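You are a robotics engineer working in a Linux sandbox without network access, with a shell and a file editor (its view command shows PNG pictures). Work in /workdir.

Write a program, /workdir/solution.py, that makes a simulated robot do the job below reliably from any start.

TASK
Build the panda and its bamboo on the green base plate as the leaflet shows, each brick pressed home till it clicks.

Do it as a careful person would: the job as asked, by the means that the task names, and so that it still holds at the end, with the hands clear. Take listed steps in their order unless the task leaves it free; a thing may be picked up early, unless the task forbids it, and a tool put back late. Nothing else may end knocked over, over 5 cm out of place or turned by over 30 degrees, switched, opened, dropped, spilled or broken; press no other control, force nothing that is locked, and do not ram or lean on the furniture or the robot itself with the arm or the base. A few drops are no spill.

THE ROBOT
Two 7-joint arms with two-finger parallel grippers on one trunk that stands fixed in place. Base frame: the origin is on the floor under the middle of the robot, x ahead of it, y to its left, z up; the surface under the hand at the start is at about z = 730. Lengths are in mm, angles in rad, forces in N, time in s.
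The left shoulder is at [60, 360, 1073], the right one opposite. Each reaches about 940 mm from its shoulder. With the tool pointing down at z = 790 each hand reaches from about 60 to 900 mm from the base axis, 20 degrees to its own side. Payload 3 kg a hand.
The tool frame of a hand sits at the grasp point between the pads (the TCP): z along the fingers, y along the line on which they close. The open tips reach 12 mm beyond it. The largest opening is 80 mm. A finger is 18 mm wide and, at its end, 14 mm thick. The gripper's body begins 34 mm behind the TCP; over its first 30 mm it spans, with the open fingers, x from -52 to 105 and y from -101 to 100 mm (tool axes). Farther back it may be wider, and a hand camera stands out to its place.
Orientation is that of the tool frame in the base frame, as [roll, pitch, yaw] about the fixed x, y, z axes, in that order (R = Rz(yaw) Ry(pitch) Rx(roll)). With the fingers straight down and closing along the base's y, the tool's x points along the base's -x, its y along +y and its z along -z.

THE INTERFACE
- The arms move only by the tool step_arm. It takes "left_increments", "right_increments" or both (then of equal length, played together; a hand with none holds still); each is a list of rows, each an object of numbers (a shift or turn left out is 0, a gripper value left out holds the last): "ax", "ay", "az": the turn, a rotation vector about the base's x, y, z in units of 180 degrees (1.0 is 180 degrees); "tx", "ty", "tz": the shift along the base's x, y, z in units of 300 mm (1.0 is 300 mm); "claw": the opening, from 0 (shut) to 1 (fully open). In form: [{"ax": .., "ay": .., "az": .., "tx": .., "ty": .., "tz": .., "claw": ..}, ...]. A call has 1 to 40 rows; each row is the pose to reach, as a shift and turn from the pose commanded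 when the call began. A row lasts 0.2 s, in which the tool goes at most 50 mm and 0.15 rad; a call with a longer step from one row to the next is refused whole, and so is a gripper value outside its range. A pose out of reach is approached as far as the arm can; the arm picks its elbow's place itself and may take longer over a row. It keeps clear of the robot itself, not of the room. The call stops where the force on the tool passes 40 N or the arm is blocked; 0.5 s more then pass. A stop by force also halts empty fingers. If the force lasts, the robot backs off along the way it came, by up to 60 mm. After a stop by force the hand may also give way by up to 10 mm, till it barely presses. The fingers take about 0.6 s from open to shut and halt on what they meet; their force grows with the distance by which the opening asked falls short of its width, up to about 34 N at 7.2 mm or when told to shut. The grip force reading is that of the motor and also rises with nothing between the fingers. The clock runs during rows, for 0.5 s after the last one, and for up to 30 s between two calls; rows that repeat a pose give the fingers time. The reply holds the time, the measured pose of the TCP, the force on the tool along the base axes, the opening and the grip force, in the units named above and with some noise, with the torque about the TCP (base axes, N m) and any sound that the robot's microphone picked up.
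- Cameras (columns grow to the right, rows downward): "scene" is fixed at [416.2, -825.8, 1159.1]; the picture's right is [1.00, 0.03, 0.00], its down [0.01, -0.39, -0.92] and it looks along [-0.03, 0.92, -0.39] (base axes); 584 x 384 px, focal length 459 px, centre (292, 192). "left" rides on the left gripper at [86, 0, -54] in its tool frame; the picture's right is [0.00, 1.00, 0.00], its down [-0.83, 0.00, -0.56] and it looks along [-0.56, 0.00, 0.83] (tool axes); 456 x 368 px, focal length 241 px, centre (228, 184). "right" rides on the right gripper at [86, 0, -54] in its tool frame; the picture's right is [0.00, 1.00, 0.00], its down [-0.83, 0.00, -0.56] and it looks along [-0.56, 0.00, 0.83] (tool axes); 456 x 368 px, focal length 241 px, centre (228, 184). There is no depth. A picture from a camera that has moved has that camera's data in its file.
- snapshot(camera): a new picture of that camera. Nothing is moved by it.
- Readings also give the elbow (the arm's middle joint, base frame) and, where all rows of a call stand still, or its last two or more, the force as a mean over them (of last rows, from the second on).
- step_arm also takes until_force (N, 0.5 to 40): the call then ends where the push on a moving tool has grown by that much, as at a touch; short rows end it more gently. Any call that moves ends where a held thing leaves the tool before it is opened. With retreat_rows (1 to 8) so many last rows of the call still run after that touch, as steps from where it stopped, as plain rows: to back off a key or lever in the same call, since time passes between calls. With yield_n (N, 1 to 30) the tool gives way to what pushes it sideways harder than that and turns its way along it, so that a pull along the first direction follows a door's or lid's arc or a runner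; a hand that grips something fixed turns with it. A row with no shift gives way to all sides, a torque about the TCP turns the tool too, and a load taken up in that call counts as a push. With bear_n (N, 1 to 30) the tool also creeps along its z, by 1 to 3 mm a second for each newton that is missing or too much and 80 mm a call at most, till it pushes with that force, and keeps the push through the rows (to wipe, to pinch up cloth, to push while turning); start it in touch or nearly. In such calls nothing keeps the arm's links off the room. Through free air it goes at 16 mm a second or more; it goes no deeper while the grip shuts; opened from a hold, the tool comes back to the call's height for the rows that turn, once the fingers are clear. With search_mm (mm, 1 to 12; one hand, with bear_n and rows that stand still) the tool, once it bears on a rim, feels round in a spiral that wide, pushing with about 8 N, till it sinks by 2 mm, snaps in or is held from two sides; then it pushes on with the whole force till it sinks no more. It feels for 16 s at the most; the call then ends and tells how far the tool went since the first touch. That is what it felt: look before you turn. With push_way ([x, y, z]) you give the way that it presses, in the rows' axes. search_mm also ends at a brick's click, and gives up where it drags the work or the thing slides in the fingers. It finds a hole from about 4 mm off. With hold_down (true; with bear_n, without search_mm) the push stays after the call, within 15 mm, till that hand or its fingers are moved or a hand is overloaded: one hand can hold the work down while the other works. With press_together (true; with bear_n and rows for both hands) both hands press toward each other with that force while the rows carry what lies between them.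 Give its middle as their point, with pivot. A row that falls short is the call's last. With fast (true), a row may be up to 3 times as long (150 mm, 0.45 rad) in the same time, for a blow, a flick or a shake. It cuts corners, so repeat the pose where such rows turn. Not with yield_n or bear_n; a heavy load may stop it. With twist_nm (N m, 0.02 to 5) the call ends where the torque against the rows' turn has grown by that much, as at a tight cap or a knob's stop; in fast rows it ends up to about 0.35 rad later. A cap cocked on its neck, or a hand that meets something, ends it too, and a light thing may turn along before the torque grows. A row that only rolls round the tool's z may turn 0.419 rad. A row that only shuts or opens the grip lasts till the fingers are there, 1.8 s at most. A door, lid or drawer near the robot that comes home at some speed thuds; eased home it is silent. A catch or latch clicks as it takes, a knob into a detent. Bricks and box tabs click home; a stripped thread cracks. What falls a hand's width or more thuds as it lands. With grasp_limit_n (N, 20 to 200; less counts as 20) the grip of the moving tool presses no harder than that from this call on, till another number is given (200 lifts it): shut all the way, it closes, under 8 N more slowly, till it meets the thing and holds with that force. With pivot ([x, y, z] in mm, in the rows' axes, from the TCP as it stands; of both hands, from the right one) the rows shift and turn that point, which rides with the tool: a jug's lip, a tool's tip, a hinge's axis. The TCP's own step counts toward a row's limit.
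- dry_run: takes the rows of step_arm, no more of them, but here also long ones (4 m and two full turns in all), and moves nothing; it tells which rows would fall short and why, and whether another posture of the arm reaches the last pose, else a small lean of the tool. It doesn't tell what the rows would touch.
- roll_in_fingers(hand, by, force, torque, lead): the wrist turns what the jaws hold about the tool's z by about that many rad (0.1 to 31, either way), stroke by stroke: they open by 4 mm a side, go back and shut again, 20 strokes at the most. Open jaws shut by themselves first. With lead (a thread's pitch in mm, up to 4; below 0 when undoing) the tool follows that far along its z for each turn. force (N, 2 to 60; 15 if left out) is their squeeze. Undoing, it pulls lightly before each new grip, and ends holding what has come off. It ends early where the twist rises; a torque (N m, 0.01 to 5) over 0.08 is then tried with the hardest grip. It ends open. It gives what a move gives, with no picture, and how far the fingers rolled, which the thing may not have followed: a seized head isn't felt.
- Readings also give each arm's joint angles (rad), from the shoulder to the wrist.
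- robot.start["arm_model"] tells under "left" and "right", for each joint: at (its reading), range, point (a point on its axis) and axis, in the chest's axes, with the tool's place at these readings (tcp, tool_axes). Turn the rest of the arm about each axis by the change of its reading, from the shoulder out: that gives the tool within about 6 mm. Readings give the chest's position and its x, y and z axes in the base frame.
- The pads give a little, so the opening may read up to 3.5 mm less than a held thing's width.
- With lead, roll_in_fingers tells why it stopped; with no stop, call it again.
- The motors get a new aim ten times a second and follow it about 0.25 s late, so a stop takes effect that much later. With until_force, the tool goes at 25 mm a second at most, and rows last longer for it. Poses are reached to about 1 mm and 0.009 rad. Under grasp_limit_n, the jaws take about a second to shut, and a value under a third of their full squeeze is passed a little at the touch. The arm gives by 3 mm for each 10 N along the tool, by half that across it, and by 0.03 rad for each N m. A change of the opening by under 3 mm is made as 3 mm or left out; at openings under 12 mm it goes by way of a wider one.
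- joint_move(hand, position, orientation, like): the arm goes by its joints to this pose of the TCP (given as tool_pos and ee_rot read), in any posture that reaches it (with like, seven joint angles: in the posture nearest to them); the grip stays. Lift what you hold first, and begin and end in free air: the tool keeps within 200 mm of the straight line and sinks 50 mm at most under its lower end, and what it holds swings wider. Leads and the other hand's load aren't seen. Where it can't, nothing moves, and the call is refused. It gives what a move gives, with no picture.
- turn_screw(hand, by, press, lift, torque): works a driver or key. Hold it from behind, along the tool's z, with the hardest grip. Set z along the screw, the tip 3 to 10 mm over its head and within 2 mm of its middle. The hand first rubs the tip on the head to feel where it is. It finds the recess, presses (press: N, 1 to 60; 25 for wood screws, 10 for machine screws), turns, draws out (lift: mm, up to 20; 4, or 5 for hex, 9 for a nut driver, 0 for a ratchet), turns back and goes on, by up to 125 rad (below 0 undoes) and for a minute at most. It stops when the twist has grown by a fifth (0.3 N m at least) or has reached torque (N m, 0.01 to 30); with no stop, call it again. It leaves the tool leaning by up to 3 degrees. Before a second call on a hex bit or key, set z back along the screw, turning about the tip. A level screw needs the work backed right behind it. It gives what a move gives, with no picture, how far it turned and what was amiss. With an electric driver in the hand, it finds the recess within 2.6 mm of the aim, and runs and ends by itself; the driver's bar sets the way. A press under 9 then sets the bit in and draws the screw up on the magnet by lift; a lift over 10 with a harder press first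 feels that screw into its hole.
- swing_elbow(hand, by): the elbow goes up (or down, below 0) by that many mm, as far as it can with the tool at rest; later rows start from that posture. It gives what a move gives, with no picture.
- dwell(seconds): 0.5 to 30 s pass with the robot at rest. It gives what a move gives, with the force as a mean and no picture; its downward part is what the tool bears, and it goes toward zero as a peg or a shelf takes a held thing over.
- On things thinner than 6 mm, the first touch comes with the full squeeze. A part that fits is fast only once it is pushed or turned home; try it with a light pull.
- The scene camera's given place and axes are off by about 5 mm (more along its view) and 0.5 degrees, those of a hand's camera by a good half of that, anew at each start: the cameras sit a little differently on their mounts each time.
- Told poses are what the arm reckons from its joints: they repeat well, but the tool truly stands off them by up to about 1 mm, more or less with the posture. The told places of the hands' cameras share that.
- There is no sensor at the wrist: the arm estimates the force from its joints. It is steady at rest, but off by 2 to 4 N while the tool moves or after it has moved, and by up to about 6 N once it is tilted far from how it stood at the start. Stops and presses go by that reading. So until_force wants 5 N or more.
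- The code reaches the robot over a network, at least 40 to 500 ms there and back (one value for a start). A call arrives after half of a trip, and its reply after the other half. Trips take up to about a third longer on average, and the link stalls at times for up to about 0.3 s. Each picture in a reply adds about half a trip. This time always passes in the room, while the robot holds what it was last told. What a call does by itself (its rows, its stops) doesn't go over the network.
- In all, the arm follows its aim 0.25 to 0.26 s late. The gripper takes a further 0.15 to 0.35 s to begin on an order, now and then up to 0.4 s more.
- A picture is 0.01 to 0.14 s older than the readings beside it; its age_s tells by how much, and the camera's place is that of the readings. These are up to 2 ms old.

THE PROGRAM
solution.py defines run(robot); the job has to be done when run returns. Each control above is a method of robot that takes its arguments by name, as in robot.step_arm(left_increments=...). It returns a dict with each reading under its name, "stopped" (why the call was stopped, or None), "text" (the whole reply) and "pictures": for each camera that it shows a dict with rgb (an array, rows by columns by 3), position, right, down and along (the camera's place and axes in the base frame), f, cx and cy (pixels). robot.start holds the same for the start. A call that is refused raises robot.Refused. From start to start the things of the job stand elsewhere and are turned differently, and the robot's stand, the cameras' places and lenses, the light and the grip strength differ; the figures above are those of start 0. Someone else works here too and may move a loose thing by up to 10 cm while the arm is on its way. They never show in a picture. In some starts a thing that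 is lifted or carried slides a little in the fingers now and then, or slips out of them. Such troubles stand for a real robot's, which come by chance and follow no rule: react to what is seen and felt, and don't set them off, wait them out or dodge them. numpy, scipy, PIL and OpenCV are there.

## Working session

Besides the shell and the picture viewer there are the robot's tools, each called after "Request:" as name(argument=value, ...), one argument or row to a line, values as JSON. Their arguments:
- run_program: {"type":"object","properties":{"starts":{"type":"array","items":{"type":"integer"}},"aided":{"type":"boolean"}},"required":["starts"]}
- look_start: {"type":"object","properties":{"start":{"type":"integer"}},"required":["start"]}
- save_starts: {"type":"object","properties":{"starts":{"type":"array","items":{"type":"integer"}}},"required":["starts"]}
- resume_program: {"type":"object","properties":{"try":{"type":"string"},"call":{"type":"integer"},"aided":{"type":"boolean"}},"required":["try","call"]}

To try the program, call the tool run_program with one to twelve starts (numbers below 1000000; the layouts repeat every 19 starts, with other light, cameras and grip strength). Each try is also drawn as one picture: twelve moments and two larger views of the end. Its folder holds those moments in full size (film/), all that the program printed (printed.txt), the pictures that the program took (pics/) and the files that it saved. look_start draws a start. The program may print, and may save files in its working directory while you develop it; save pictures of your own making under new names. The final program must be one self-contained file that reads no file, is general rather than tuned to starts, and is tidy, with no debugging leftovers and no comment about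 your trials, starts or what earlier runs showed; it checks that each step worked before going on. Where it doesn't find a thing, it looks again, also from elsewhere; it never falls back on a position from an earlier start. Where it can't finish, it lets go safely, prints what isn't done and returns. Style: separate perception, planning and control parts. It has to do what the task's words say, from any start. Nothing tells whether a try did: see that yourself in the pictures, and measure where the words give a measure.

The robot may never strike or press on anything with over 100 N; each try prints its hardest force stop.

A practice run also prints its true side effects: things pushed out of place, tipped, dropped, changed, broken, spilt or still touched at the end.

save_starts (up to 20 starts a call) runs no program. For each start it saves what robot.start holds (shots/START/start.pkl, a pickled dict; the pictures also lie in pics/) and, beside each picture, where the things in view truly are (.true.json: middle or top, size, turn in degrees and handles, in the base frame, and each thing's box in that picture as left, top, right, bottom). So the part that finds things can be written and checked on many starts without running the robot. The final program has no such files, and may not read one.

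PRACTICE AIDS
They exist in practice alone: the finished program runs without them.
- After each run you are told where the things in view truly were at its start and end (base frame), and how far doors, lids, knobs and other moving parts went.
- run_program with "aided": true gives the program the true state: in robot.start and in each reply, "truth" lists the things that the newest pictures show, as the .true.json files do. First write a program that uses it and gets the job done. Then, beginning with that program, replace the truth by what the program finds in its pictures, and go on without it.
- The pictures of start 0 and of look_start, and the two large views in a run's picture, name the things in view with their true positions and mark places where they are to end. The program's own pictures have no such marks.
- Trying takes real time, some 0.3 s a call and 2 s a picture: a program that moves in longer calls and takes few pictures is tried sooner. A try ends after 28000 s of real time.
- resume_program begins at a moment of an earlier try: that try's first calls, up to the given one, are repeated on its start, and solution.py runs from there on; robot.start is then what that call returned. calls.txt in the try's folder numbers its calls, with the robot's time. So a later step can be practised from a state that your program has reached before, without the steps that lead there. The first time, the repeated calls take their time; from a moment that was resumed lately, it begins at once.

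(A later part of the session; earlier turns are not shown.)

```bash
cd /workdir; cat src/o_builder.py
```

```text
# ======================================================================================
# Control: handling the bricks
# ======================================================================================

LOOK_HEIGHT = 45.0          # of the hand over its grip, for the close look
NEIGHBOUR_GAP = 2.5         # kept to the bricks beside a seat on the way down
NEIGHBOUR_PUSH = 0.5        # then they serve as a guide
HOME_HEIGHT = 1.3           # heights of a brick over its seat: what counts as home,
ENGAGED_HEIGHT = 2.0        # surely with the studs in it,
PERCHED_HEIGHT = 4.4        # surely on top of them
STUD_FORCE = 2.3            # that it takes to push one stud in
GRIP_HOLDS = 27.0           # under a harder push a brick slides in the fingers
HARDEST_PRESS = 36.0
ROCK_ANGLE = 0.018
SEARCH_OFFSETS = ((0, 0), (-1, 0), (1, 0), (0, 1), (0, -1), (-2, 0), (2, 0))    # along the hand's x and y


class Builder(Scout):
    def __init__(self, robot):
        super().__init__(robot)
        self.mislaid = None                 # the kind of a brick that is out of the stock, and where it was last
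        self.upset = False                  # by a setback that is yet to be made good
        self.tried = []                     # picks that have been begun and haven't ended with a brick in the fingers

    # ---- Taking a brick and putting it down --------------------------------------------

    def first_in_reach(self, moves, most):
        moves = (move for move in moves if not any(is_near(move.pick, pick) for pick in self.tried[:-1]))
        for move in islice(unlike(moves, same_move), most):
            if self.can_reach(move.arm, *(goal for goal in (move.pick, move.place) if goal is not None)):
                return move
        return None

    def any_move_with(self, bricks):
        """A move that takes one of these bricks, wherever to."""
        for daring, brick in product((False, True), bricks):
            for arms, most in ((self.arms, 6), (self.arms[:1], 30), (self.arms[1:], 30)):
                move = self.first_in_reach(loose_moves(self.scene, brick, arms, daring), most)
                if move:
                    return move
        return None

    def choose_move(self, seat):
        """The next move towards filling the seat: right or clear away a brick, take one straight to the seat, or shift one."""
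        scene, arms = self.scene, self.arms
        scene.sort_out()
        for brick in scene.loose:
            move = brick.tumbled and (self.first_in_reach(rolling_moves(scene, brick, arms), 6) or self.any_move_with([brick]))
            if move:
                return move
        move = self.any_move_with(soon_shut_in(scene, arms))
        if move:
            return move
        bricks = sorted((brick for brick in scene.loose if brick.kind == seat.kind and not brick.spare and not brick.tumbled),
                        key=lambda brick: np.linalg.norm(brick.pose[:2, 3] - scene.plate[:2, 3]))
        for brick in bricks:
            move = self.first_in_reach(direct_moves(scene, seat, brick, arms), 6)
            if move:
                return move
        move = bricks and self.any_move_with(in_the_way(scene, seat) + bricks)
        if move:
            return move
        scene.loose = [brick for brick in scene.loose if brick not in bricks[:1]]
        self.mislaid, self.tried = (seat.kind, (bricks[0].pose if bricks else scene.plate)[:3, 3]), []
        return None

    def approach(self, move, seat):
        """Brings the hand over the brick for a close look. Gives the move as that corrects it, or None if it needs a new plan."""
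        scene, arm, old = self.scene, move.arm, move.brick
        self.tried.append(move.pick)
        self.go(arm, raised(move.pick, LOOK_HEIGHT), move.opening)
        if old.tumbled:
            return move
        view = arm.look()
        sighting = identify_loose(view, colour_maps(view, arm.tint), scene.table, old)
        scene.loose.remove(old)
        if sighting is None:
            self.mislaid = old.kind, old.pose[:3, 3]
            return None
        brick = LooseBrick([sighting])
        scene.loose.append(brick)
        if brick.kind != old.kind:
            return None
        if move.place is None:
            daring = not Room(scene, brick).admits(move.pick, move.width, move.opening)
            moves = loose_moves(scene, brick, [arm], daring)
        else:
            moves = direct_moves(scene, seat, brick, [arm])
        for new in islice(moves, 60):
            change = difference(new.pick, move.pick)
            if np.linalg.norm(change[:3]) < 14 and np.linalg.norm(change[3:]) < 0.3:
                return new
        return None

    def pick(self, move):
        arm, brick = move.arm, move.brick
        self.scene.loose.remove(brick)
        self.mislaid = brick.kind, brick.pose[:3, 3]
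        touched = arm.feel_along([raised(move.pick, 26), move.pick], 5, 7, move.opening)
        if touched and arm.tool[2, 3] > move.pick[2, 3] + 2:
            raise Setback("a finger met something on its way down")
        arm.set_fingers(0)
        if not -4.5 - 3 * brick.tumbled < arm.opening - move.width < 2:
            raise Setback("the fingers missed the brick")
        arm.kind, arm.held = brick.kind, squared_in_fingers(brick.kind, inverse(arm.tool) @ brick.pose)
        self.tried = []

    def check_held(self, arm):
        """Looks at the brick in the fingers. Gives the view."""
        if arm.opening < PITCH - 4:
            arm.kind = arm.held = None
            raise Setback("the brick slipped out of the fingers")
        view = arm.look()
        arm.held = inverse(arm.tool) @ locate_held(view, arm.kind, arm.held).pose
        if is_thin(arm.kind):
            arm.held = squared_in_fingers(arm.kind, arm.held)
        return view

    def put_down(self, arm, up):
        """Lays the held brick on a free part of the mat, with this direction of it up."""
        scene, kind = self.scene, arm.kind
        over_spot, exact = laying(kind, arm.held, round(arm.opening), up)
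        tools = islice(unlike(put_downs(scene, arm, over_spot, self.arms), same_posture), 30)
        tool = next((tool for tool in tools if self.can_reach(arm, tool)), None)
        if tool is None:
            raise Setback("there is no room to put the brick down")
        self.go(arm, raised(tool, 20))
        arm.feel_along([raised(tool, -5 if exact else -1)], 3, 5)
        laid = arm.tool @ arm.held
        self.mislaid = kind, laid[:3, 3]
        self.release(arm)
        if exact and up[2] > 0.9:
            scene.loose.append(LooseBrick([Sighting(kind, flat_pose(*laid[:2, 3], scene.level, yaw_of(laid)), SURE)]))
            scene.loose[-1].shifted = True
            self.mislaid = None

    def release(self, arm):
        arm.kind = arm.held = None
        arm.set_fingers(min(arm.opening + 2 * RELEASE_GAP + 1, FULL_OPENING))
        arm.rise(25)

    # ---- Seating a brick ---------------------------------------------------------------

    def clicks_owed(self):
        """How many seated bricks haven't clicked, or have come loose again with a pop. Below 0 once the held one clicks."""
        return len(self.scene.seats) + self.sounds["pop"] - self.sounds["click"]

    def sight_seat(self, arm, seat, hover):
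        """Brings the held brick to this offset from its seat and looks at both. Gives the seat's pose; None if out of reach."""
        scene = self.scene
        for _ in range(4):
            ways = seat_ways(scene, seat, arm)
            tools = [pose(hover) @ scene.plate @ local @ inverse(arm.held) for local in ways]
            index = next((i for i, tool in enumerate(tools) if is_near(tool, arm.tool)
                          or self.can_reach(arm, pose(-hover) @ tool)), None)
            if index is None:
                return None
            if not is_near(tools[index], arm.tool):
                self.go(arm, tools[index])
            view = self.check_held(arm)
            fit = locate_build(view, scene.seats, scene.plate, arm.hidden_with_load(view))
            if fit is None:
                self.find_build(arm)
                continue
            scene.set_plate(fit.pose)
            if any(local is ways[index] for local in seat_ways(scene, seat, arm)):
                return fit.pose @ ways[index]
        return None

    def lower_onto(self, arm, home, away):
        """Brings the held brick down to just over the studs, and steers out the arm's own error.

        Tells whether the way down was free.
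        """
        aside, tool = (pose(away * gap) @ home @ inverse(arm.held) for gap in (NEIGHBOUR_GAP, -NEIGHBOUR_PUSH))
        if arm.feel_along([raised(aside, arm.tool[2, 3] - tool[2, 3] - 4), raised(aside, 12), raised(tool, 9)], 5, 7):
            return False
        for height in (8, 7, 6):
            steps = arm.trim_steps(raised(tool, height))
            if not np.delete(steps, 2).any():
                break
            arm.play([nudged(arm.aim, steps)])
        return True

    def press_held(self, arm, seat, home):
        """Presses the held brick straight towards its home pose, and ends resting lightly on it.

        If a large brick doesn't sink, rocking eases it onto the studs.
        """
        needed = STUD_FORCE * studs_under(self.scene, seat)
        touch = raised(arm.aim, 2 - arm.height_over(home))
        arm.press(touch, np.clip(needed + 10, 16, GRIP_HOLDS))
        for corner in ((1, 1), (-1, -1), (1, -1), (-1, 1)):
            height = arm.height_over(home)
            if self.clicks_owed() < 0 or height < HOME_HEIGHT or needed < GRIP_HOLDS / 2:
                break
            rocked = home @ pose(rotation=turn(ROCK_ANGLE * np.array([*corner, 0]))) @ inverse(home)
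            goal = arm.bearing(raised(rocked @ touch, height - 2), np.clip(needed + 6, 16, GRIP_HOLDS - 3))
            arm.feel_along([goal], 2.5, 35)
        rest = raised(touch, min(arm.height_over(home), 0) - 2.8)
        arm.play([raised(arm.aim, rest[2, 3] - arm.aim[2, 3]) if arm.stopped else pose(rest[:3, 3], arm.aim[:3, :3])] * 2)

    def is_engaged(self, arm, home):
        """Whether the pressed brick has the studs in it. In doubt it is lifted a little, to see if the build comes along."""
        if self.clicks_owed() < 0:
            return True
        self.check_held(arm)
        height = arm.height_over(home)
        if -3 < height < ENGAGED_HEIGHT or height > PERCHED_HEIGHT:
            return height < ENGAGED_HEIGHT
        scene, pressed = self.scene, arm.tool
        arm.play([raised(arm.aim, 8 + pressed[2, 3] - arm.aim[2, 3])] * 2)
        view = arm.look()
        carried = arm.tool @ inverse(pressed) @ scene.plate
        if not hangs(view, scene.seats, scene.plate, carried, (arm.tool @ arm.held)[:3, 3], arm.hidden_with_load(view)):
            return False
        arm.feel_along([raised(arm.aim, -11)], 2, 8)
        return True

    def press_with_fingertips(self, arm, seat, extra):
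        """Presses on a seated brick spot by spot, till it is down and no click is owed. Gives its height over the seat."""
        force = min(np.clip(STUD_FORCE * studs_under(self.scene, seat) + 8, 18, 32) + extra, HARDEST_PRESS)
        ways = (tools for tools in islice(pressing_ways(self.scene, seat, arm), 4)
                if same_posture(tools[0], arm.tool) or self.can_reach(arm, *tools))
        height = None
        for tool in next(ways, ()):
            self.go(arm, raised(tool, 10), 0)
            arm.knead(tool, force)
            height = arm.tool[2, 3] - tool[2, 3]
            arm.rise(12)
            if self.clicks_owed() <= 0 and height < HOME_HEIGHT:
                break
        return height

    def press_home(self, arm, seat, home):
        """Lets go of a brick that is on its studs. Unless it has clicked and is down, the fingertips press it home."""
        scene, height = self.scene, arm.height_over(home)
        scene.seats += (seat,)
        self.mislaid = None
        self.release(arm)
        for extra in (0, 7):
            if self.clicks_owed() > 0 or height > HOME_HEIGHT:
                felt = self.press_with_fingertips(arm, seat, extra)
                height = height if felt is None else felt
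        if self.clicks_owed() > 0 and not -3 < height < ENGAGED_HEIGHT + 0.6:
            scene.seats, self.mislaid = scene.seats[:-1], (seat.kind, home[:3, 3])
            raise Setback("the brick didn't go onto its studs")

    def press_all_over(self, extra):
        """Presses on the bricks that lie open, the latest first, till the one that isn't home clicks."""
        for seat in reversed(self.scene.seats):
            for arm in sorted(self.arms, key=lambda arm: arm.parked):
                if self.clicks_owed() <= 0 or self.press_with_fingertips(arm, seat, extra) is not None:
                    break

    def seat_held(self, arm, seat):
        """Tells whether the held brick went onto its seat. If not, it is still held."""
        away, rise = neighbour_side(self.scene, seat)
        hover = away * NEIGHBOUR_GAP + (0, 0, max(22, rise + 8))
        self.sounds["click"] += min(self.clicks_owed(), 0)
        for offset in SEARCH_OFFSETS:
            home = self.sight_seat(arm, seat, hover)
            if home is None:
                break
            if self.lower_onto(arm, pose(flat_pose(0, 0, 0, yaw_of(arm.tool))[:3, :2] @ offset) @ home, away):
                self.press_held(arm, seat, home)
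                if self.is_engaged(arm, home):
                    self.press_home(arm, seat, home)
                    return True
            arm.rise(hover[2] - arm.height_over(home) + arm.tool[2, 3] - arm.aim[2, 3])
        return False

    # ---- The job -----------------------------------------------------------------------

    def advance(self, seat):
        """One move towards filling the seat."""
        if self.mislaid:
            (kind, near), self.mislaid = self.mislaid, None
            self.hunt(kind, near)
        move = self.choose_move(seat)
        move = move and self.approach(move, seat)
        if move:
            self.pick(move)
            if move.place is None or not self.seat_held(move.arm, seat):
                self.put_down(move.arm, move.up)

    def recover(self):
        """After a setback, gets the working hand empty and into free air."""
        for arm in self.arms:
            if arm.kind:
                arm.rise(30)
                if arm.was_stopped:
                    self.find_build(arm)
                self.put_down(arm, upper_face(arm.tool @ arm.held))
            elif not arm.parked:
                if self.mislaid:
                    self.mislaid = self.mislaid[0], arm.tool[:3, 3]
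                self.release(arm)
                if arm.was_stopped:
                    self.find_build(arm)
            arm.was_stopped = False
        self.upset = False

    def attempt(self, action, *arguments):
        """Does a part of the job. A setback in it is made good before the next."""
        try:
            if self.upset:
                self.recover()
            action(*arguments)
        except self.setbacks as setback:
            print(f"Setback: {setback}.")
            self.upset = True

    def fill(self, seat):
        for _ in range(25):
            self.attempt(self.advance, seat)
            if seat in self.scene.seats:
                return
        raise Setback(f"the {seat.kind.name} of step {seat.step} couldn't be fitted")

    def build(self):
        self.explore()
        for seat in LEAFLET:
            self.fill(seat)
            for extra in (6, 12, 18) if seat is LEAFLET[-1] else (6,):
                if self.clicks_owed() > 0:
                    self.attempt(self.press_all_over, extra)

    def withdraw(self):
        """Lays down what a hand still holds, and takes both hands away from the work."""
        for arm in sorted(self.arms, key=lambda arm: arm.parked):
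            if arm.kind:
                with suppress(*self.setbacks):
                    self.recover()
            if arm.kind:
                with suppress(*self.setbacks):
                    arm.feel_along([raised(arm.aim, -min(190, arm.height_over(self.scene.plate) + 10))], 5, 5)
                    self.release(arm)
            with suppress(*self.setbacks):
                self.park(arm)


def run(robot):
    builder = Builder(robot)
    try:
        builder.build()
    except Exception as trouble:
        print(f"Giving up: {trouble}.")
    builder.withdraw()
    for seat in LEAFLET[len(builder.scene.seats):]:
        print(f"Not done: the {seat.kind.name} of step {seat.step}.")
    if builder.clicks_owed() > 0:
        print(f"Not done: the click of {builder.clicks_owed()} of the bricks that are in place.")
```

```bash
cd /workdir; cat src/m_arm.py src/i_grips.py
```

```text
# ======================================================================================
# Control: one arm with its camera
# ======================================================================================

ARM_STIFFNESS = 2.3         # N for each mm that the aim lies under the hand
OUTWARD_STRAY = 0.15        # mm for each of those mm
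LEANING_STRAY = 0.35        # the same along a leaning tool, for each rad
SMALLEST_STEPS = np.array([1, 1, 1, 0.009, 0.009, 0.009])


class Setback(Exception):
    """A step didn't work; the job can go on after a new look."""


class Arm:
    """Moves one hand to absolute poses and takes its pictures."""

    def __init__(self, robot, side, sounds):
        self.robot, self.side, self.sounds = robot, side, sounds
        self.sign = 1 if side == "left" else -1
        self.shoulder = np.array(robot.start["arm_model"][side]["point"][0]) + robot.start["chest position"]
        self.height_error = 0.0             # of this arm's readings against the other's
        self.read(robot.start)
        self.aim = self.tool                # the pose commanded last
        told = robot.start["pictures"][side]
        axes = Rotation.from_matrix(np.stack([told["right"], told["down"], told["along"]], 1)).as_matrix()
        self.mount = inverse(self.tool) @ pose(told["position"], axes)
        self.tint = None                    # of the mat, in this camera
        self.kind = self.held = None        # the brick in the fingers, and its pose in the tool frame
        self.parked = False
        self.was_stopped = False            # by something that wasn't expected in its way

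    def read(self, reply):
        def reading(name):
            return np.array(reply[f"{self.side}_{name}"], float)
        self.tool = pose(reading("tool_pos") - self.height_error * UP, Rotation.from_euler("xyz", reading("ee_rot")).as_matrix())
        self.force = reading("wrist_force")
        self.opening = float(reading("gripper_width"))
        self.stopped = bool(reply.get("stopped"))
        self.listen(reply)
        if "left the tool" in str(reply.get("stopped")):
            self.kind = self.held = None
            self.aim = self.tool
            raise Setback("the brick slipped out of the fingers")

    def correct_height(self, error):
        self.height_error += error
        self.tool, self.aim = raised(self.tool, -error), raised(self.aim, -error)

    def listen(self, reply):
        self.sounds.update({name: str(reply.get("heard")).count(name) for name in ("click", "pop")})

    def rows(self, poses, opening=None):
        steps = np.array([difference(target, self.aim) for target in poses])
        for last, step in zip(steps[:-1, 3:], steps[1:, 3:]):
            if last @ step < -1:            # past half a turn, the turn is counted on
                step -= 2 * np.pi * unit(step)
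        steps /= [300.0] * 3 + [np.pi] * 3
        claw = {} if opening is None else {"claw": float(np.clip(opening / FULL_OPENING, 0, 1))}
        return {f"{self.side}_increments": [dict(zip(("tx", "ty", "tz", "ax", "ay", "az"), map(float, step)), **claw)
                                            for step in steps]}

    def play(self, poses, opening=None, **options):
        """One call through these poses. Tells whether it ran to its end."""
        self.read(self.robot.step_arm(**self.rows(poses, opening), **options))
        self.aim = self.tool if self.stopped else poses[-1]
        self.parked = False
        return not self.stopped

    def follow(self, path, opening=None):
        """Goes through the poses in free air."""
        while path:
            count = next((i for i, p in enumerate(path[:40]) if np.linalg.norm(difference(p, self.aim)[3:]) > 2.8), 40)
            if not self.play(path[:count], opening):
                self.was_stopped = True
                raise Setback(f"the {self.side} hand was stopped on its way")
            path = path[count:]
        miss = difference(self.tool, self.aim)
        if np.linalg.norm(miss[:3]) > 2.5 or np.linalg.norm(miss[3:]) > 0.02:
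            self.aim = self.tool
        if np.linalg.norm(miss[:3]) > 5 or np.linalg.norm(miss[3:]) > 0.05:
            raise Setback(f"the {self.side} hand fell short of its aim")

    def line_to(self, *targets):
        states = np.array([unwound(self, tool) for tool in (self.aim, *targets)])
        return [row for index in range(len(targets)) for row in rows_along(states[index:index + 2])]

    def route_to(self, goal, room):
        load = finger_points(0, FULL_OPENING)
        if self.kind:
            load = np.r_[load, apply(self.held, brick_surface(self.kind))]
        return plan_route(self, room, self.aim, goal, load)

    def reaches(self, *goals):
        """Whether the arm can go to these poses in turn, each time coming from above."""
        path, last = [], self.aim
        for goal in goals:
            ends = np.array([unwound(self, last), unwound(self, raised(goal, 50))])
            states = np.linspace(*ends, int(abs(ends[1, 6] - ends[0, 6]) / 0.8) + 3)[1:]
            outward = states[:-1, :2] - self.shoulder[:2]
            states[:-1, :2] += outward * np.maximum(330 / np.linalg.norm(outward, axis=1, keepdims=True) - 1, 0)
            path += [*map(wound, states), goal]
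            last = goal
        try:
            return "fall short" not in self.robot.dry_run(**self.rows(path))["text"]
        except self.robot.Refused:
            return False

    def feel_along(self, targets, step, force, opening=None):
        """Goes through the poses in steps of so many mm. Tells whether it met something on the way."""
        path = []
        for start, target in zip([self.aim, *targets], targets):
            change = difference(target, start)
            count = int(max(np.linalg.norm(change[:3]) / step, np.linalg.norm(change[3:]) / 0.06)) + 1
            path += [nudged(start, change * i / count) for i in range(1, count + 1)]
        return not self.play(path, opening, until_force=force)

    def bearing(self, touch, force):
        """The aim that bears with this force, given the aim that just touches. The arm gives, and strays outward."""
        inward = np.r_[self.shoulder[:2] - touch[:2, 3], 0]
        way = OUTWARD_STRAY * unit(inward) + LEANING_STRAY * touch[:3, 2] * (1, 1, 0) - UP
        return pose(way * force / ARM_STIFFNESS) @ touch

    def press(self, touch, force):
        """Pushes down till the force is reached."""
        self.feel_along([touch, self.bearing(touch, force + 10)], 1.6, force)

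    def knead(self, touch, force):
        """Bears down with the fingertips and rocks them all round, so that each stud takes the push. Ends resting lightly."""
        tip = pose((0, 0, TIP_REACH))
        borne, rest = self.bearing(touch, force), raised(touch, -1.5)
        way = [self.bearing(touch, force * share) for share in (0.25, 0.5, 0.75, 1)]
        rocked = [borne @ tip @ pose(rotation=turn(0.027 * np.array(corner))) @ inverse(tip)
                  for corner in ((1, 1, 0), (-1, 1, 0), (-1, -1, 0), (1, -1, 0)) for _ in range(2)]
        if not self.play([raised(touch, 5), raised(touch, 1), *way, *rocked, *way[::-1], rest, rest], until_force=38):
            self.play([raised(self.aim, -1.5)] * 2)

    def rise(self, height):
        self.follow(self.line_to(raised(self.aim, height)))

    def height_over(self, home):
        return (self.tool @ self.held - home)[2, 3]

    def trim_steps(self, target):
        """The change of aim that takes the hand from where it is to the target, in the arm's own smallest steps."""
        steps = difference(target, self.tool) / SMALLEST_STEPS
        return np.trunc(steps + 0.38 * np.sign(steps)) * SMALLEST_STEPS

    def set_fingers(self, opening):
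        self.play([self.aim], opening)

    def look(self):
        reply = self.robot.snapshot(camera=self.side)
        self.listen(reply)
        view = View(reply["pictures"][self.side], self.tool, self.mount)
        for hull in finger_hulls(self.opening):
            view.hidden |= view.outline(apply(self.tool, hull), grow=3)
        return view

    def hidden_with_load(self, view):
        if self.kind is None:
            return view.hidden
        return view.hidden | view.outline(apply(self.tool @ self.held, loose_model(self.kind).corners()), grow=3)

    def camera_over(self, point, distance, yaw, lean=0.0):
        """The hand's pose in which its camera looks at the point from that far."""
        rotation = hand_rotation(yaw, lean)
        return pose(point - rotation @ apply(self.mount, (0, 0, distance)), rotation)
# ======================================================================================
# Planning: grips
# ======================================================================================

PICK_GAP = 5.5              # between each open finger and the brick to be picked
RELEASE_GAP = 4.0
HANDY_PLACE = np.array([470.0, 0.0])
CHANGE_OF_ARM = 0.3         # costs are in units of about 8 s

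# tool: the hand's pose in the brick's frame; width: of the brick between the fingers.
Grip = namedtuple("Grip", "tool width cost")
# A brick is taken with the hand at pick, its fingers open this far. It goes to its seat with the hand at place,
# or else is put down so that the direction up (in its own frame) points up.
Move = namedtuple("Move", "arm brick pick width opening place up", defaults=[None, UP])


def tip_height(kind):
    """Of the fingertips over a held brick's underside: clear of the studs round a brick, low on a thin plate."""
    return 1.4 if kind.height < BRICK_HEIGHT else max(7.5, kind.height - 20)


def make_grip(kind, quarter, lean=0.0, offset=0.0, roll=0.0, skew=0.0):
    """A grip with the camera on one of the brick's four sides, or None where the brick is too wide that way."""
    length, width = 2 * half_size(kind)[::-1 if quarter % 2 else 1]
    if width + 2 * PICK_GAP > FULL_OPENING or abs(offset) > length / 2 - 3.5:
        return None
    yaw = quarter * np.pi / 2
    rotation = hand_rotation(yaw + skew, lean, roll)
    pad_depth = (kind.height - tip_height(kind)) / 2
    height = tip_height(kind) + pad_depth * np.cos(lean) + FINGER_WIDTH / 2 * abs(np.sin(lean))
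    pad = np.array([offset * np.cos(yaw), offset * np.sin(yaw), height])
    cost = 3 * abs(lean) + 6 * abs(roll) + 4 * abs(skew) + abs(offset) / 10 + width / 100
    return Grip(pose(pad - rotation[:, 2] * (TIP_REACH - pad_depth), rotation), width, cost)


def seat_grips(scene, seat):
    """The grips with which a brick can be pressed onto its seat. The camera should see much of the build."""
    room, target = Room(scene), scene.plate @ seat_pose(seat)
    leans = (0,) if is_thin(seat.kind) else (0, -12, -16, 15)
    grips = []
    for quarter, lean, offset in product(range(4), np.radians(leans), (0, 4.5, -4.5)):
        grip = make_grip(seat.kind, quarter, lean, offset)
        if grip and room.admits(target @ grip.tool, grip.width, grip.width + 2 * RELEASE_GAP):
            camera_side = (seat_pose(seat) @ grip.tool)[:2, 0]
            grips.append(grip._replace(cost=grip.cost + max(0, camera_side @ seat_pose(seat)[:2, 3]) / 200))
    return grips


def turned_alike(kind):
    """The turns after which a brick of this kind looks the same."""
    return [flat_pose(0, 0, 0, yaw) for yaw in np.arange(0, 2 * np.pi - 0.1, symmetry(kind))]


@lru_cache(maxsize=None)
def seat_poses(seat):
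    return [seat_pose(seat) @ alike for alike in turned_alike(seat.kind)]


def seat_ways(scene, seat, arm):
    """The seat's poses on the plate in which this hand could seat the brick as it holds it, the best first."""
    room, width, options = Room(scene), round(arm.opening + 0.8), []
    for local in seat_poses(seat):
        tool = scene.plate @ local @ inverse(arm.held)
        if strain(arm, tool) < np.inf and room.admits(raised(tool, 2), width, width + 2 * RELEASE_GAP):
            camera_side = (inverse(scene.plate) @ tool)[:2, 0]
            options.append((strain(arm, tool) + travel_cost(arm, arm.tool, tool) + max(0, camera_side @ local[:2, 3]) / 200, local))
    return [local for _, local in sorted(options, key=lambda option: option[0])]


def pressing_ways(scene, seat, arm):
    """Lists of poses in which the shut fingers rest on a seated brick, one spot after the other; the best list first.

    Leaning fingers touch with one edge, so they take each row of studs in turn.
    """
    room, options = Room(scene), []
    top = raised(scene.plate @ seat_pose(seat), seat.kind.height + STUD_HEIGHT)
    end = half_size(seat.kind)[0] - 20
    for yaw, lean in product(np.arange(4) * np.pi / 2, np.radians((0, -12, -21, 15))):
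        rotation = hand_rotation(yaw, lean)
        edge = rotation @ (-np.sign(lean) * FINGER_WIDTH / 2, 0, TIP_REACH)
        tools = [top @ pose((along + row * np.cos(yaw), row * np.sin(yaw), 0) - edge, rotation)
                 for along in ((0, end, -end) if end > 0 else (0,)) for row in ((7, -7) if lean else (0,))]
        free = [tool for tool in tools if strain(arm, tool) < np.inf and room.admits(raised(tool, 2), 0, 0)]
        if free:
            cost = 2 * (1 - len(free) / len(tools)) + 2 * abs(lean) + strain(arm, free[0]) + travel_cost(arm, arm.tool, free[0])
            options.append((cost, free))
    return [tools for _, tools in sorted(options, key=lambda option: option[0])]


def best_front(scene, arms):
    """The plate has two long sides. Gives its pose with that one as the front which leaves the hands more at ease."""
    def cost(plate):
        trial, total = copy(scene), 0.0
        trial.plate, trial.loose = plate, []
        for index, seat in enumerate(LEAFLET):
            trial.seats = LEAFLET[:index]
            grips = seat_grips(trial, seat)
            costs = [min([8.0] + [grip.cost + strain(arm, plate @ seat_pose(seat) @ grip.tool) for grip in grips]) for arm in arms]
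            total += 5 * min(costs) + min(max(costs), 2)
        return total
    return min((scene.plate @ alike for alike in turned_alike(BASE_PLATE)), key=cost)


def same_posture(first, second):
    step = difference(first, second)
    return np.linalg.norm(step[:3]) < 60 and np.linalg.norm(step[3:]) < 0.19


def unlike(options, alike):
    """The options that aren't like any before them."""
    earlier = []
    for option in options:
        if not any(alike(option, other) for other in earlier):
            earlier.append(option)
            yield option


def same_move(first, second):
    return (first.arm is second.arm and same_posture(first.pick, second.pick)
            and (first.place is None or same_posture(first.place, second.place)))


def travel_cost(arm, first, last):
    return efforts(np.array([unwound(arm, first), unwound(arm, last)]))[0] / 40


def direct_moves(scene, seat, brick, arms):
    """Ways to take a brick so that the same hand can seat it, the best first."""
    if is_aslant(brick.pose):
        return
    options = []
    target = scene.plate @ seat_pose(seat)
    for grip, arm, alike in product(seat_grips(scene, seat), arms, turned_alike(seat.kind)):
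        pick, place = brick.pose @ alike @ grip.tool, target @ grip.tool
        cost = grip.cost + strain(arm, pick) + strain(arm, place)
        if cost < np.inf:
            cost += travel_cost(arm, arm.tool, pick) + travel_cost(arm, pick, place) + CHANGE_OF_ARM * arm.parked
            options.append((cost, Move(arm, brick, pick, grip.width, grip.width + 2 * PICK_GAP, place)))
    room = Room(scene, without=brick)
    for _, move in sorted(options, key=lambda option: option[0]):
        if room.admits(move.pick, move.width, move.opening):
            yield move


def loose_moves(scene, brick, arms, daring=False):
    """Ways to take a brick at all, the best first: also leaning, off its middle or askew.

    Daring ones go where a thing beside the mat could be in the way; the less far, the better.
    """
    (box, standing), options = as_standing(brick), []
    thin = is_thin(box)
    upright = flat_pose(*standing[:3, 3], yaw_of(standing))
    tilt = difference(standing, upright)
    frames = [(1 - share, nudged(upright, share * tilt)) for share in ((1, 0.6, 0.2) if is_aslant(standing) else (1,))]
    leans = np.radians((0, 12, -12, 24) if thin else (0, 12, -12, -21, 24, 34))
    offsets = (0, 6, -6) if box.length <= 2 else (0, 12, -12, 24, -24)
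    twists = np.radians([(0, 0), (10, 0), (-10, 0), (0, 20), (0, -20), (0, 32), (0, -32)])
    for quarter, lean, offset, (roll, skew) in product(range(4), leans, offsets, twists):
        grip = make_grip(box, quarter, lean, offset, roll, skew)
        if grip is None:
            continue
        opening = grip.width + 2 * PICK_GAP + round(FINGER_WIDTH * abs(np.sin(skew)) + 12 * abs(np.sin(roll)))
        for (misfit, frame), arm in product(frames, arms):
            pick = frame @ grip.tool
            cost = grip.cost + 0.5 * misfit + strain(arm, pick) + 0.5 * abs(pick[:3, 1] @ brick.pose[:3, 2])
            if cost < np.inf and opening <= FULL_OPENING:
                cost += travel_cost(arm, arm.tool, pick) + CHANGE_OF_ARM * arm.parked
                options.append((cost, Move(arm, brick, pick, grip.width, opening, up=upper_face(brick.pose))))
    room, wary, queue = Room(scene, brick, daring), Room(scene, brick), []
    for order, (cost, move) in enumerate(sorted(options, key=lambda option: option[0])):
        while queue and queue[0][0] <= cost:
            yield heappop(queue)[2]
        lift = max(0, 0.9 - room.headroom(apply(move.pick, finger_points(move.width, move.opening)), 0.8))
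        move = move._replace(pick=raised(move.pick, lift))
        tips = apply(inverse(standing) @ move.pick, [(0, side * move.width / 2, TIP_REACH) for side in (1, -1)])
        bite = box.height - tips[:, 2].max()
        if bite > (2.0 if thin else 5.0) and room.admits(move.pick, move.width, move.opening):
            risk = daring and sum(max(0, -wary.headroom(apply(move.pick, part), 0)) / 12
                                  for part in (HAND_BODY, finger_points(move.width, move.opening)))
            heappush(queue, (cost + risk + max(0, (5 if thin else 10) - bite) * 0.5, order, move))
    while queue:
        yield heappop(queue)[2]


def upper_face(placed):
    """The direction, in a brick's own frame, of that face which looks up the most."""
    axis = np.abs(placed[2, :3]).argmax()
    return np.eye(3)[axis] * np.sign(placed[2, axis])


def rolls_needed(kind, up):
    """How many quarter turns right a brick with this direction up. To roll it off a long side, the fingers span its length."""
    axis = np.abs(up).argmax()
    if axis == 2:
        return 0 if up[2] > 0 else 2
    return 2 if axis == 1 and make_grip(kind, 1) is None else 1


def rolling_moves(scene, brick, arms):
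    """Ways to take a tumbled brick with the hand leaning far, so that it can be put down on a better face."""
    box, standing = as_standing(brick)
    if is_aslant(standing) and tilt_of(standing) > 0.15:
        return
    options, now = [], rolls_needed(brick.kind, brick.pose[2, :3])
    for quarter, lean, arm in product(range(4), np.radians((52, 47, 41)), arms):
        way = turn((0, 0, quarter * np.pi / 2))[:, 0]
        up = standing[:3, :3] @ way @ brick.pose[:3, :3]
        length = abs(way[:2] @ half_size(box)) * 2
        grip = make_grip(box, quarter, lean, max(0, length / 2 - 11))
        if grip and rolls_needed(brick.kind, up) < now:
            pick = standing @ grip.tool
            cost = strain(arm, pick) - 3 * lean + length / 50 + travel_cost(arm, arm.tool, pick) + CHANGE_OF_ARM * arm.parked
            if is_thin(brick.kind):
                up = unit(up + 0.7 * UP)        # a plate doesn't stay on its edge: it has to fall the right way
            if cost < np.inf:
                options.append((cost, Move(arm, brick, pick, grip.width, grip.width + 2 * PICK_GAP, up=up)))
    room, body = Room(scene, without=brick), Room(scene)
    for _, move in sorted(options, key=lambda option: option[0]):
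        lift = max(0, 0.9 - room.headroom(apply(move.pick, finger_points(move.width, move.opening)), 0.8))
        move = move._replace(pick=raised(move.pick, lift))
        if lift < 3 and room.admits(move.pick, move.width, move.opening) and body.headroom(apply(move.pick, HAND_BODY), 0) > 0:
            yield move


def laying(kind, held, width, up):
    """The hand's pose, over a spot at the origin, for letting go of a held brick with this direction up.

    Where the hand can't lean that far, the brick is let go a little aslant or from above; then the second result is false.
    """
    swing, options = swing_between(POINTING_DOWN @ held[:3, :3] @ up, UP), []
    brick, fingers = apply(held, brick_surface(kind)), finger_points(width, width + 2 * RELEASE_GAP)
    for slant in np.arange(0, min(0.39, np.linalg.norm(swing)) + 1e-6, 0.03):
        rotation = turn(swing * (1 - slant / max(np.linalg.norm(swing), 1e-9))) @ POINTING_DOWN
        lowest = (brick @ rotation[2]).min()
        fall = max(0, lowest - (HAND_BODY @ rotation[2]).min() + 5, lowest - (fingers @ rotation[2]).min() - 1)
        middle = rotation @ middle_of(kind, held)
        options.append((slant + fall / 25, pose((-middle[0], -middle[1], fall - lowest), rotation)))
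    cost, tool = min(options, key=lambda option: option[0])
    return tool, cost < 0.1


def free_spots(scene, kind, near):
    """Places on the mat with room for a brick and the fingers round it: near this place, and handy for both arms."""
    table, room = scene.table, Room(scene)
    size = np.linalg.norm(full_size(kind)[:2]) / 2
    places = table.places[::6, ::6].reshape(-1, 2)
    places = places[(table.within_mat(places) > size + 20) & (np.linalg.norm(places - near[:2], axis=1) > 25)]
    costs = np.linalg.norm(places - HANDY_PLACE, axis=1) + 0.6 * np.linalg.norm(places - near[:2], axis=1)
    points = np.c_[places, np.full(len(places), scene.level)][costs.argsort()]
    gaps = sum(room.floor(points, size + spare) < scene.level + 1 for spare in (18, 32))
    return [*points[gaps == 2][:40], *points[gaps == 1][:20]]


def easy_move_later(scene, brick, arms):
    """A plain way to take the brick when its kind's last turn comes and the build has grown, or None."""
    later = copy(scene)
    later.seats = LEAFLET[:max(index for index, seat in enumerate(LEAFLET) if seat.kind == brick.kind)]
    move = next(loose_moves(later, brick, arms), None)
    is_plain = move and move.opening <= move.width + 2 * PICK_GAP and move.pick[2, 2] < -0.97 and strain(move.arm, move.pick) < 1
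    return move if is_plain else None


def soon_shut_in(scene, arms):
    """The loose bricks near the panda that its growing height would put out of easy reach."""
    panda, wanted = scene.plate @ seat_pose(max(LEAFLET, key=lambda seat: seat.kind.length)), LEAFLET[len(scene.seats)].kind
    return [brick for brick in scene.loose if not (brick.spare or brick.shifted or brick.kind == wanted)
            and np.linalg.norm((brick.pose - panda)[:2, 3]) < 170 and not easy_move_later(scene, brick, arms)]


def put_downs(scene, arm, over_spot, arms):
    """Poses in which a hand can put its brick down: first those from which the next move with it will be easy."""
    room, seat, fallback = Room(scene), LEAFLET[len(scene.seats)], []
    width, here = round(arm.opening), yaw_of(arm.tool) - yaw_of(over_spot)
    for spot in free_spots(scene, arm.kind, arm.tool[:3, 3]):
        options = []
        for change in (0, 0.5, -0.5, 1.0, -1.0, 1.6, -1.6, 2.3, -2.3):
            tool = flat_pose(*spot, here + change) @ over_spot
            if strain(arm, tool) < 1 and room.admits(raised(tool, 2), width, width + 2 * RELEASE_GAP):
                fallback.append(tool)
                laid = LooseBrick([Sighting(arm.kind, tool @ arm.held, 1.0)])
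                if rolls_needed(arm.kind, laid.pose[2, :3]):
                    after = next(rolling_moves(scene, laid, arms), None)
                else:
                    laid.pose = flat_pose(*spot, yaw_of(laid.pose))
                    after = (next(direct_moves(scene, seat, laid, arms), None) if arm.kind == seat.kind
                             else easy_move_later(scene, laid, arms))
                if after:
                    options.append((strain(arm, tool) + strain(after.arm, after.pick) + abs(change) / 4, tool))
                    if options[-1][0] < 0.5:
                        break
        if options:
            yield min(options, key=lambda option: option[0])[1]
    yield from fallback


def in_the_way(scene, seat):
    """The loose bricks that lie so close beside the base plate that they may keep the fingers from a seat on it."""
    local, span = inverse(scene.plate @ seat_pose(seat)), half_size(seat.kind) + FINGER_THICKNESS + RELEASE_GAP + 8
    return [brick for brick in scene.loose if seat.layer == 0
            and (np.abs(apply(local @ brick.pose, brick_surface(brick.kind))[:, :2]) < span).all(1).any()]


def neighbour_side(scene, seat):
    """The way from the bricks that stand flush with the seat, in the base frame, and how high they rise over it."""
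    block, away, rise = seat_block(seat), np.zeros(3), 0.0
    for other in map(seat_block, scene.seats):
        apart = np.array([block.x - other.x, block.y - other.y])
        gaps = np.abs(apart) - np.array([block.columns + other.columns, block.rows + other.rows]) * PITCH / 2
        if other.z + other.height > block.z + 1 and gaps.max() < 1:
            away[:2] += np.sign(apart) * (gaps > -1)
            rise = max(rise, other.z + other.height + STUD_HEIGHT - block.z)
    return scene.plate[:3, :3] @ np.clip(away, -1, 1), rise


def studs_under(scene, seat):
    """How many studs go into the brick on this seat."""
    block = seat_block(seat)
    studs = edge_model(build_blocks(scene.seats)).studs - (block.x, block.y, block.z)
    return int((np.abs(studs) < (block.columns * PITCH / 2, block.rows * PITCH / 2, 1)).all(1).sum())


def squared_in_fingers(kind, held):
    """A brick's pose in the tool frame once the pads have centred it and turned its sides to them."""
    across = held[:3, np.abs(held[1, :3]).argmax()]
    swing = swing_between(across, (0, np.sign(across[1]), 0))
    return pose(middle_of(kind, held) * (1, 0, 1), turn(swing) @ held[:3, :3]) @ pose((0, 0, -kind.height / 2))
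```

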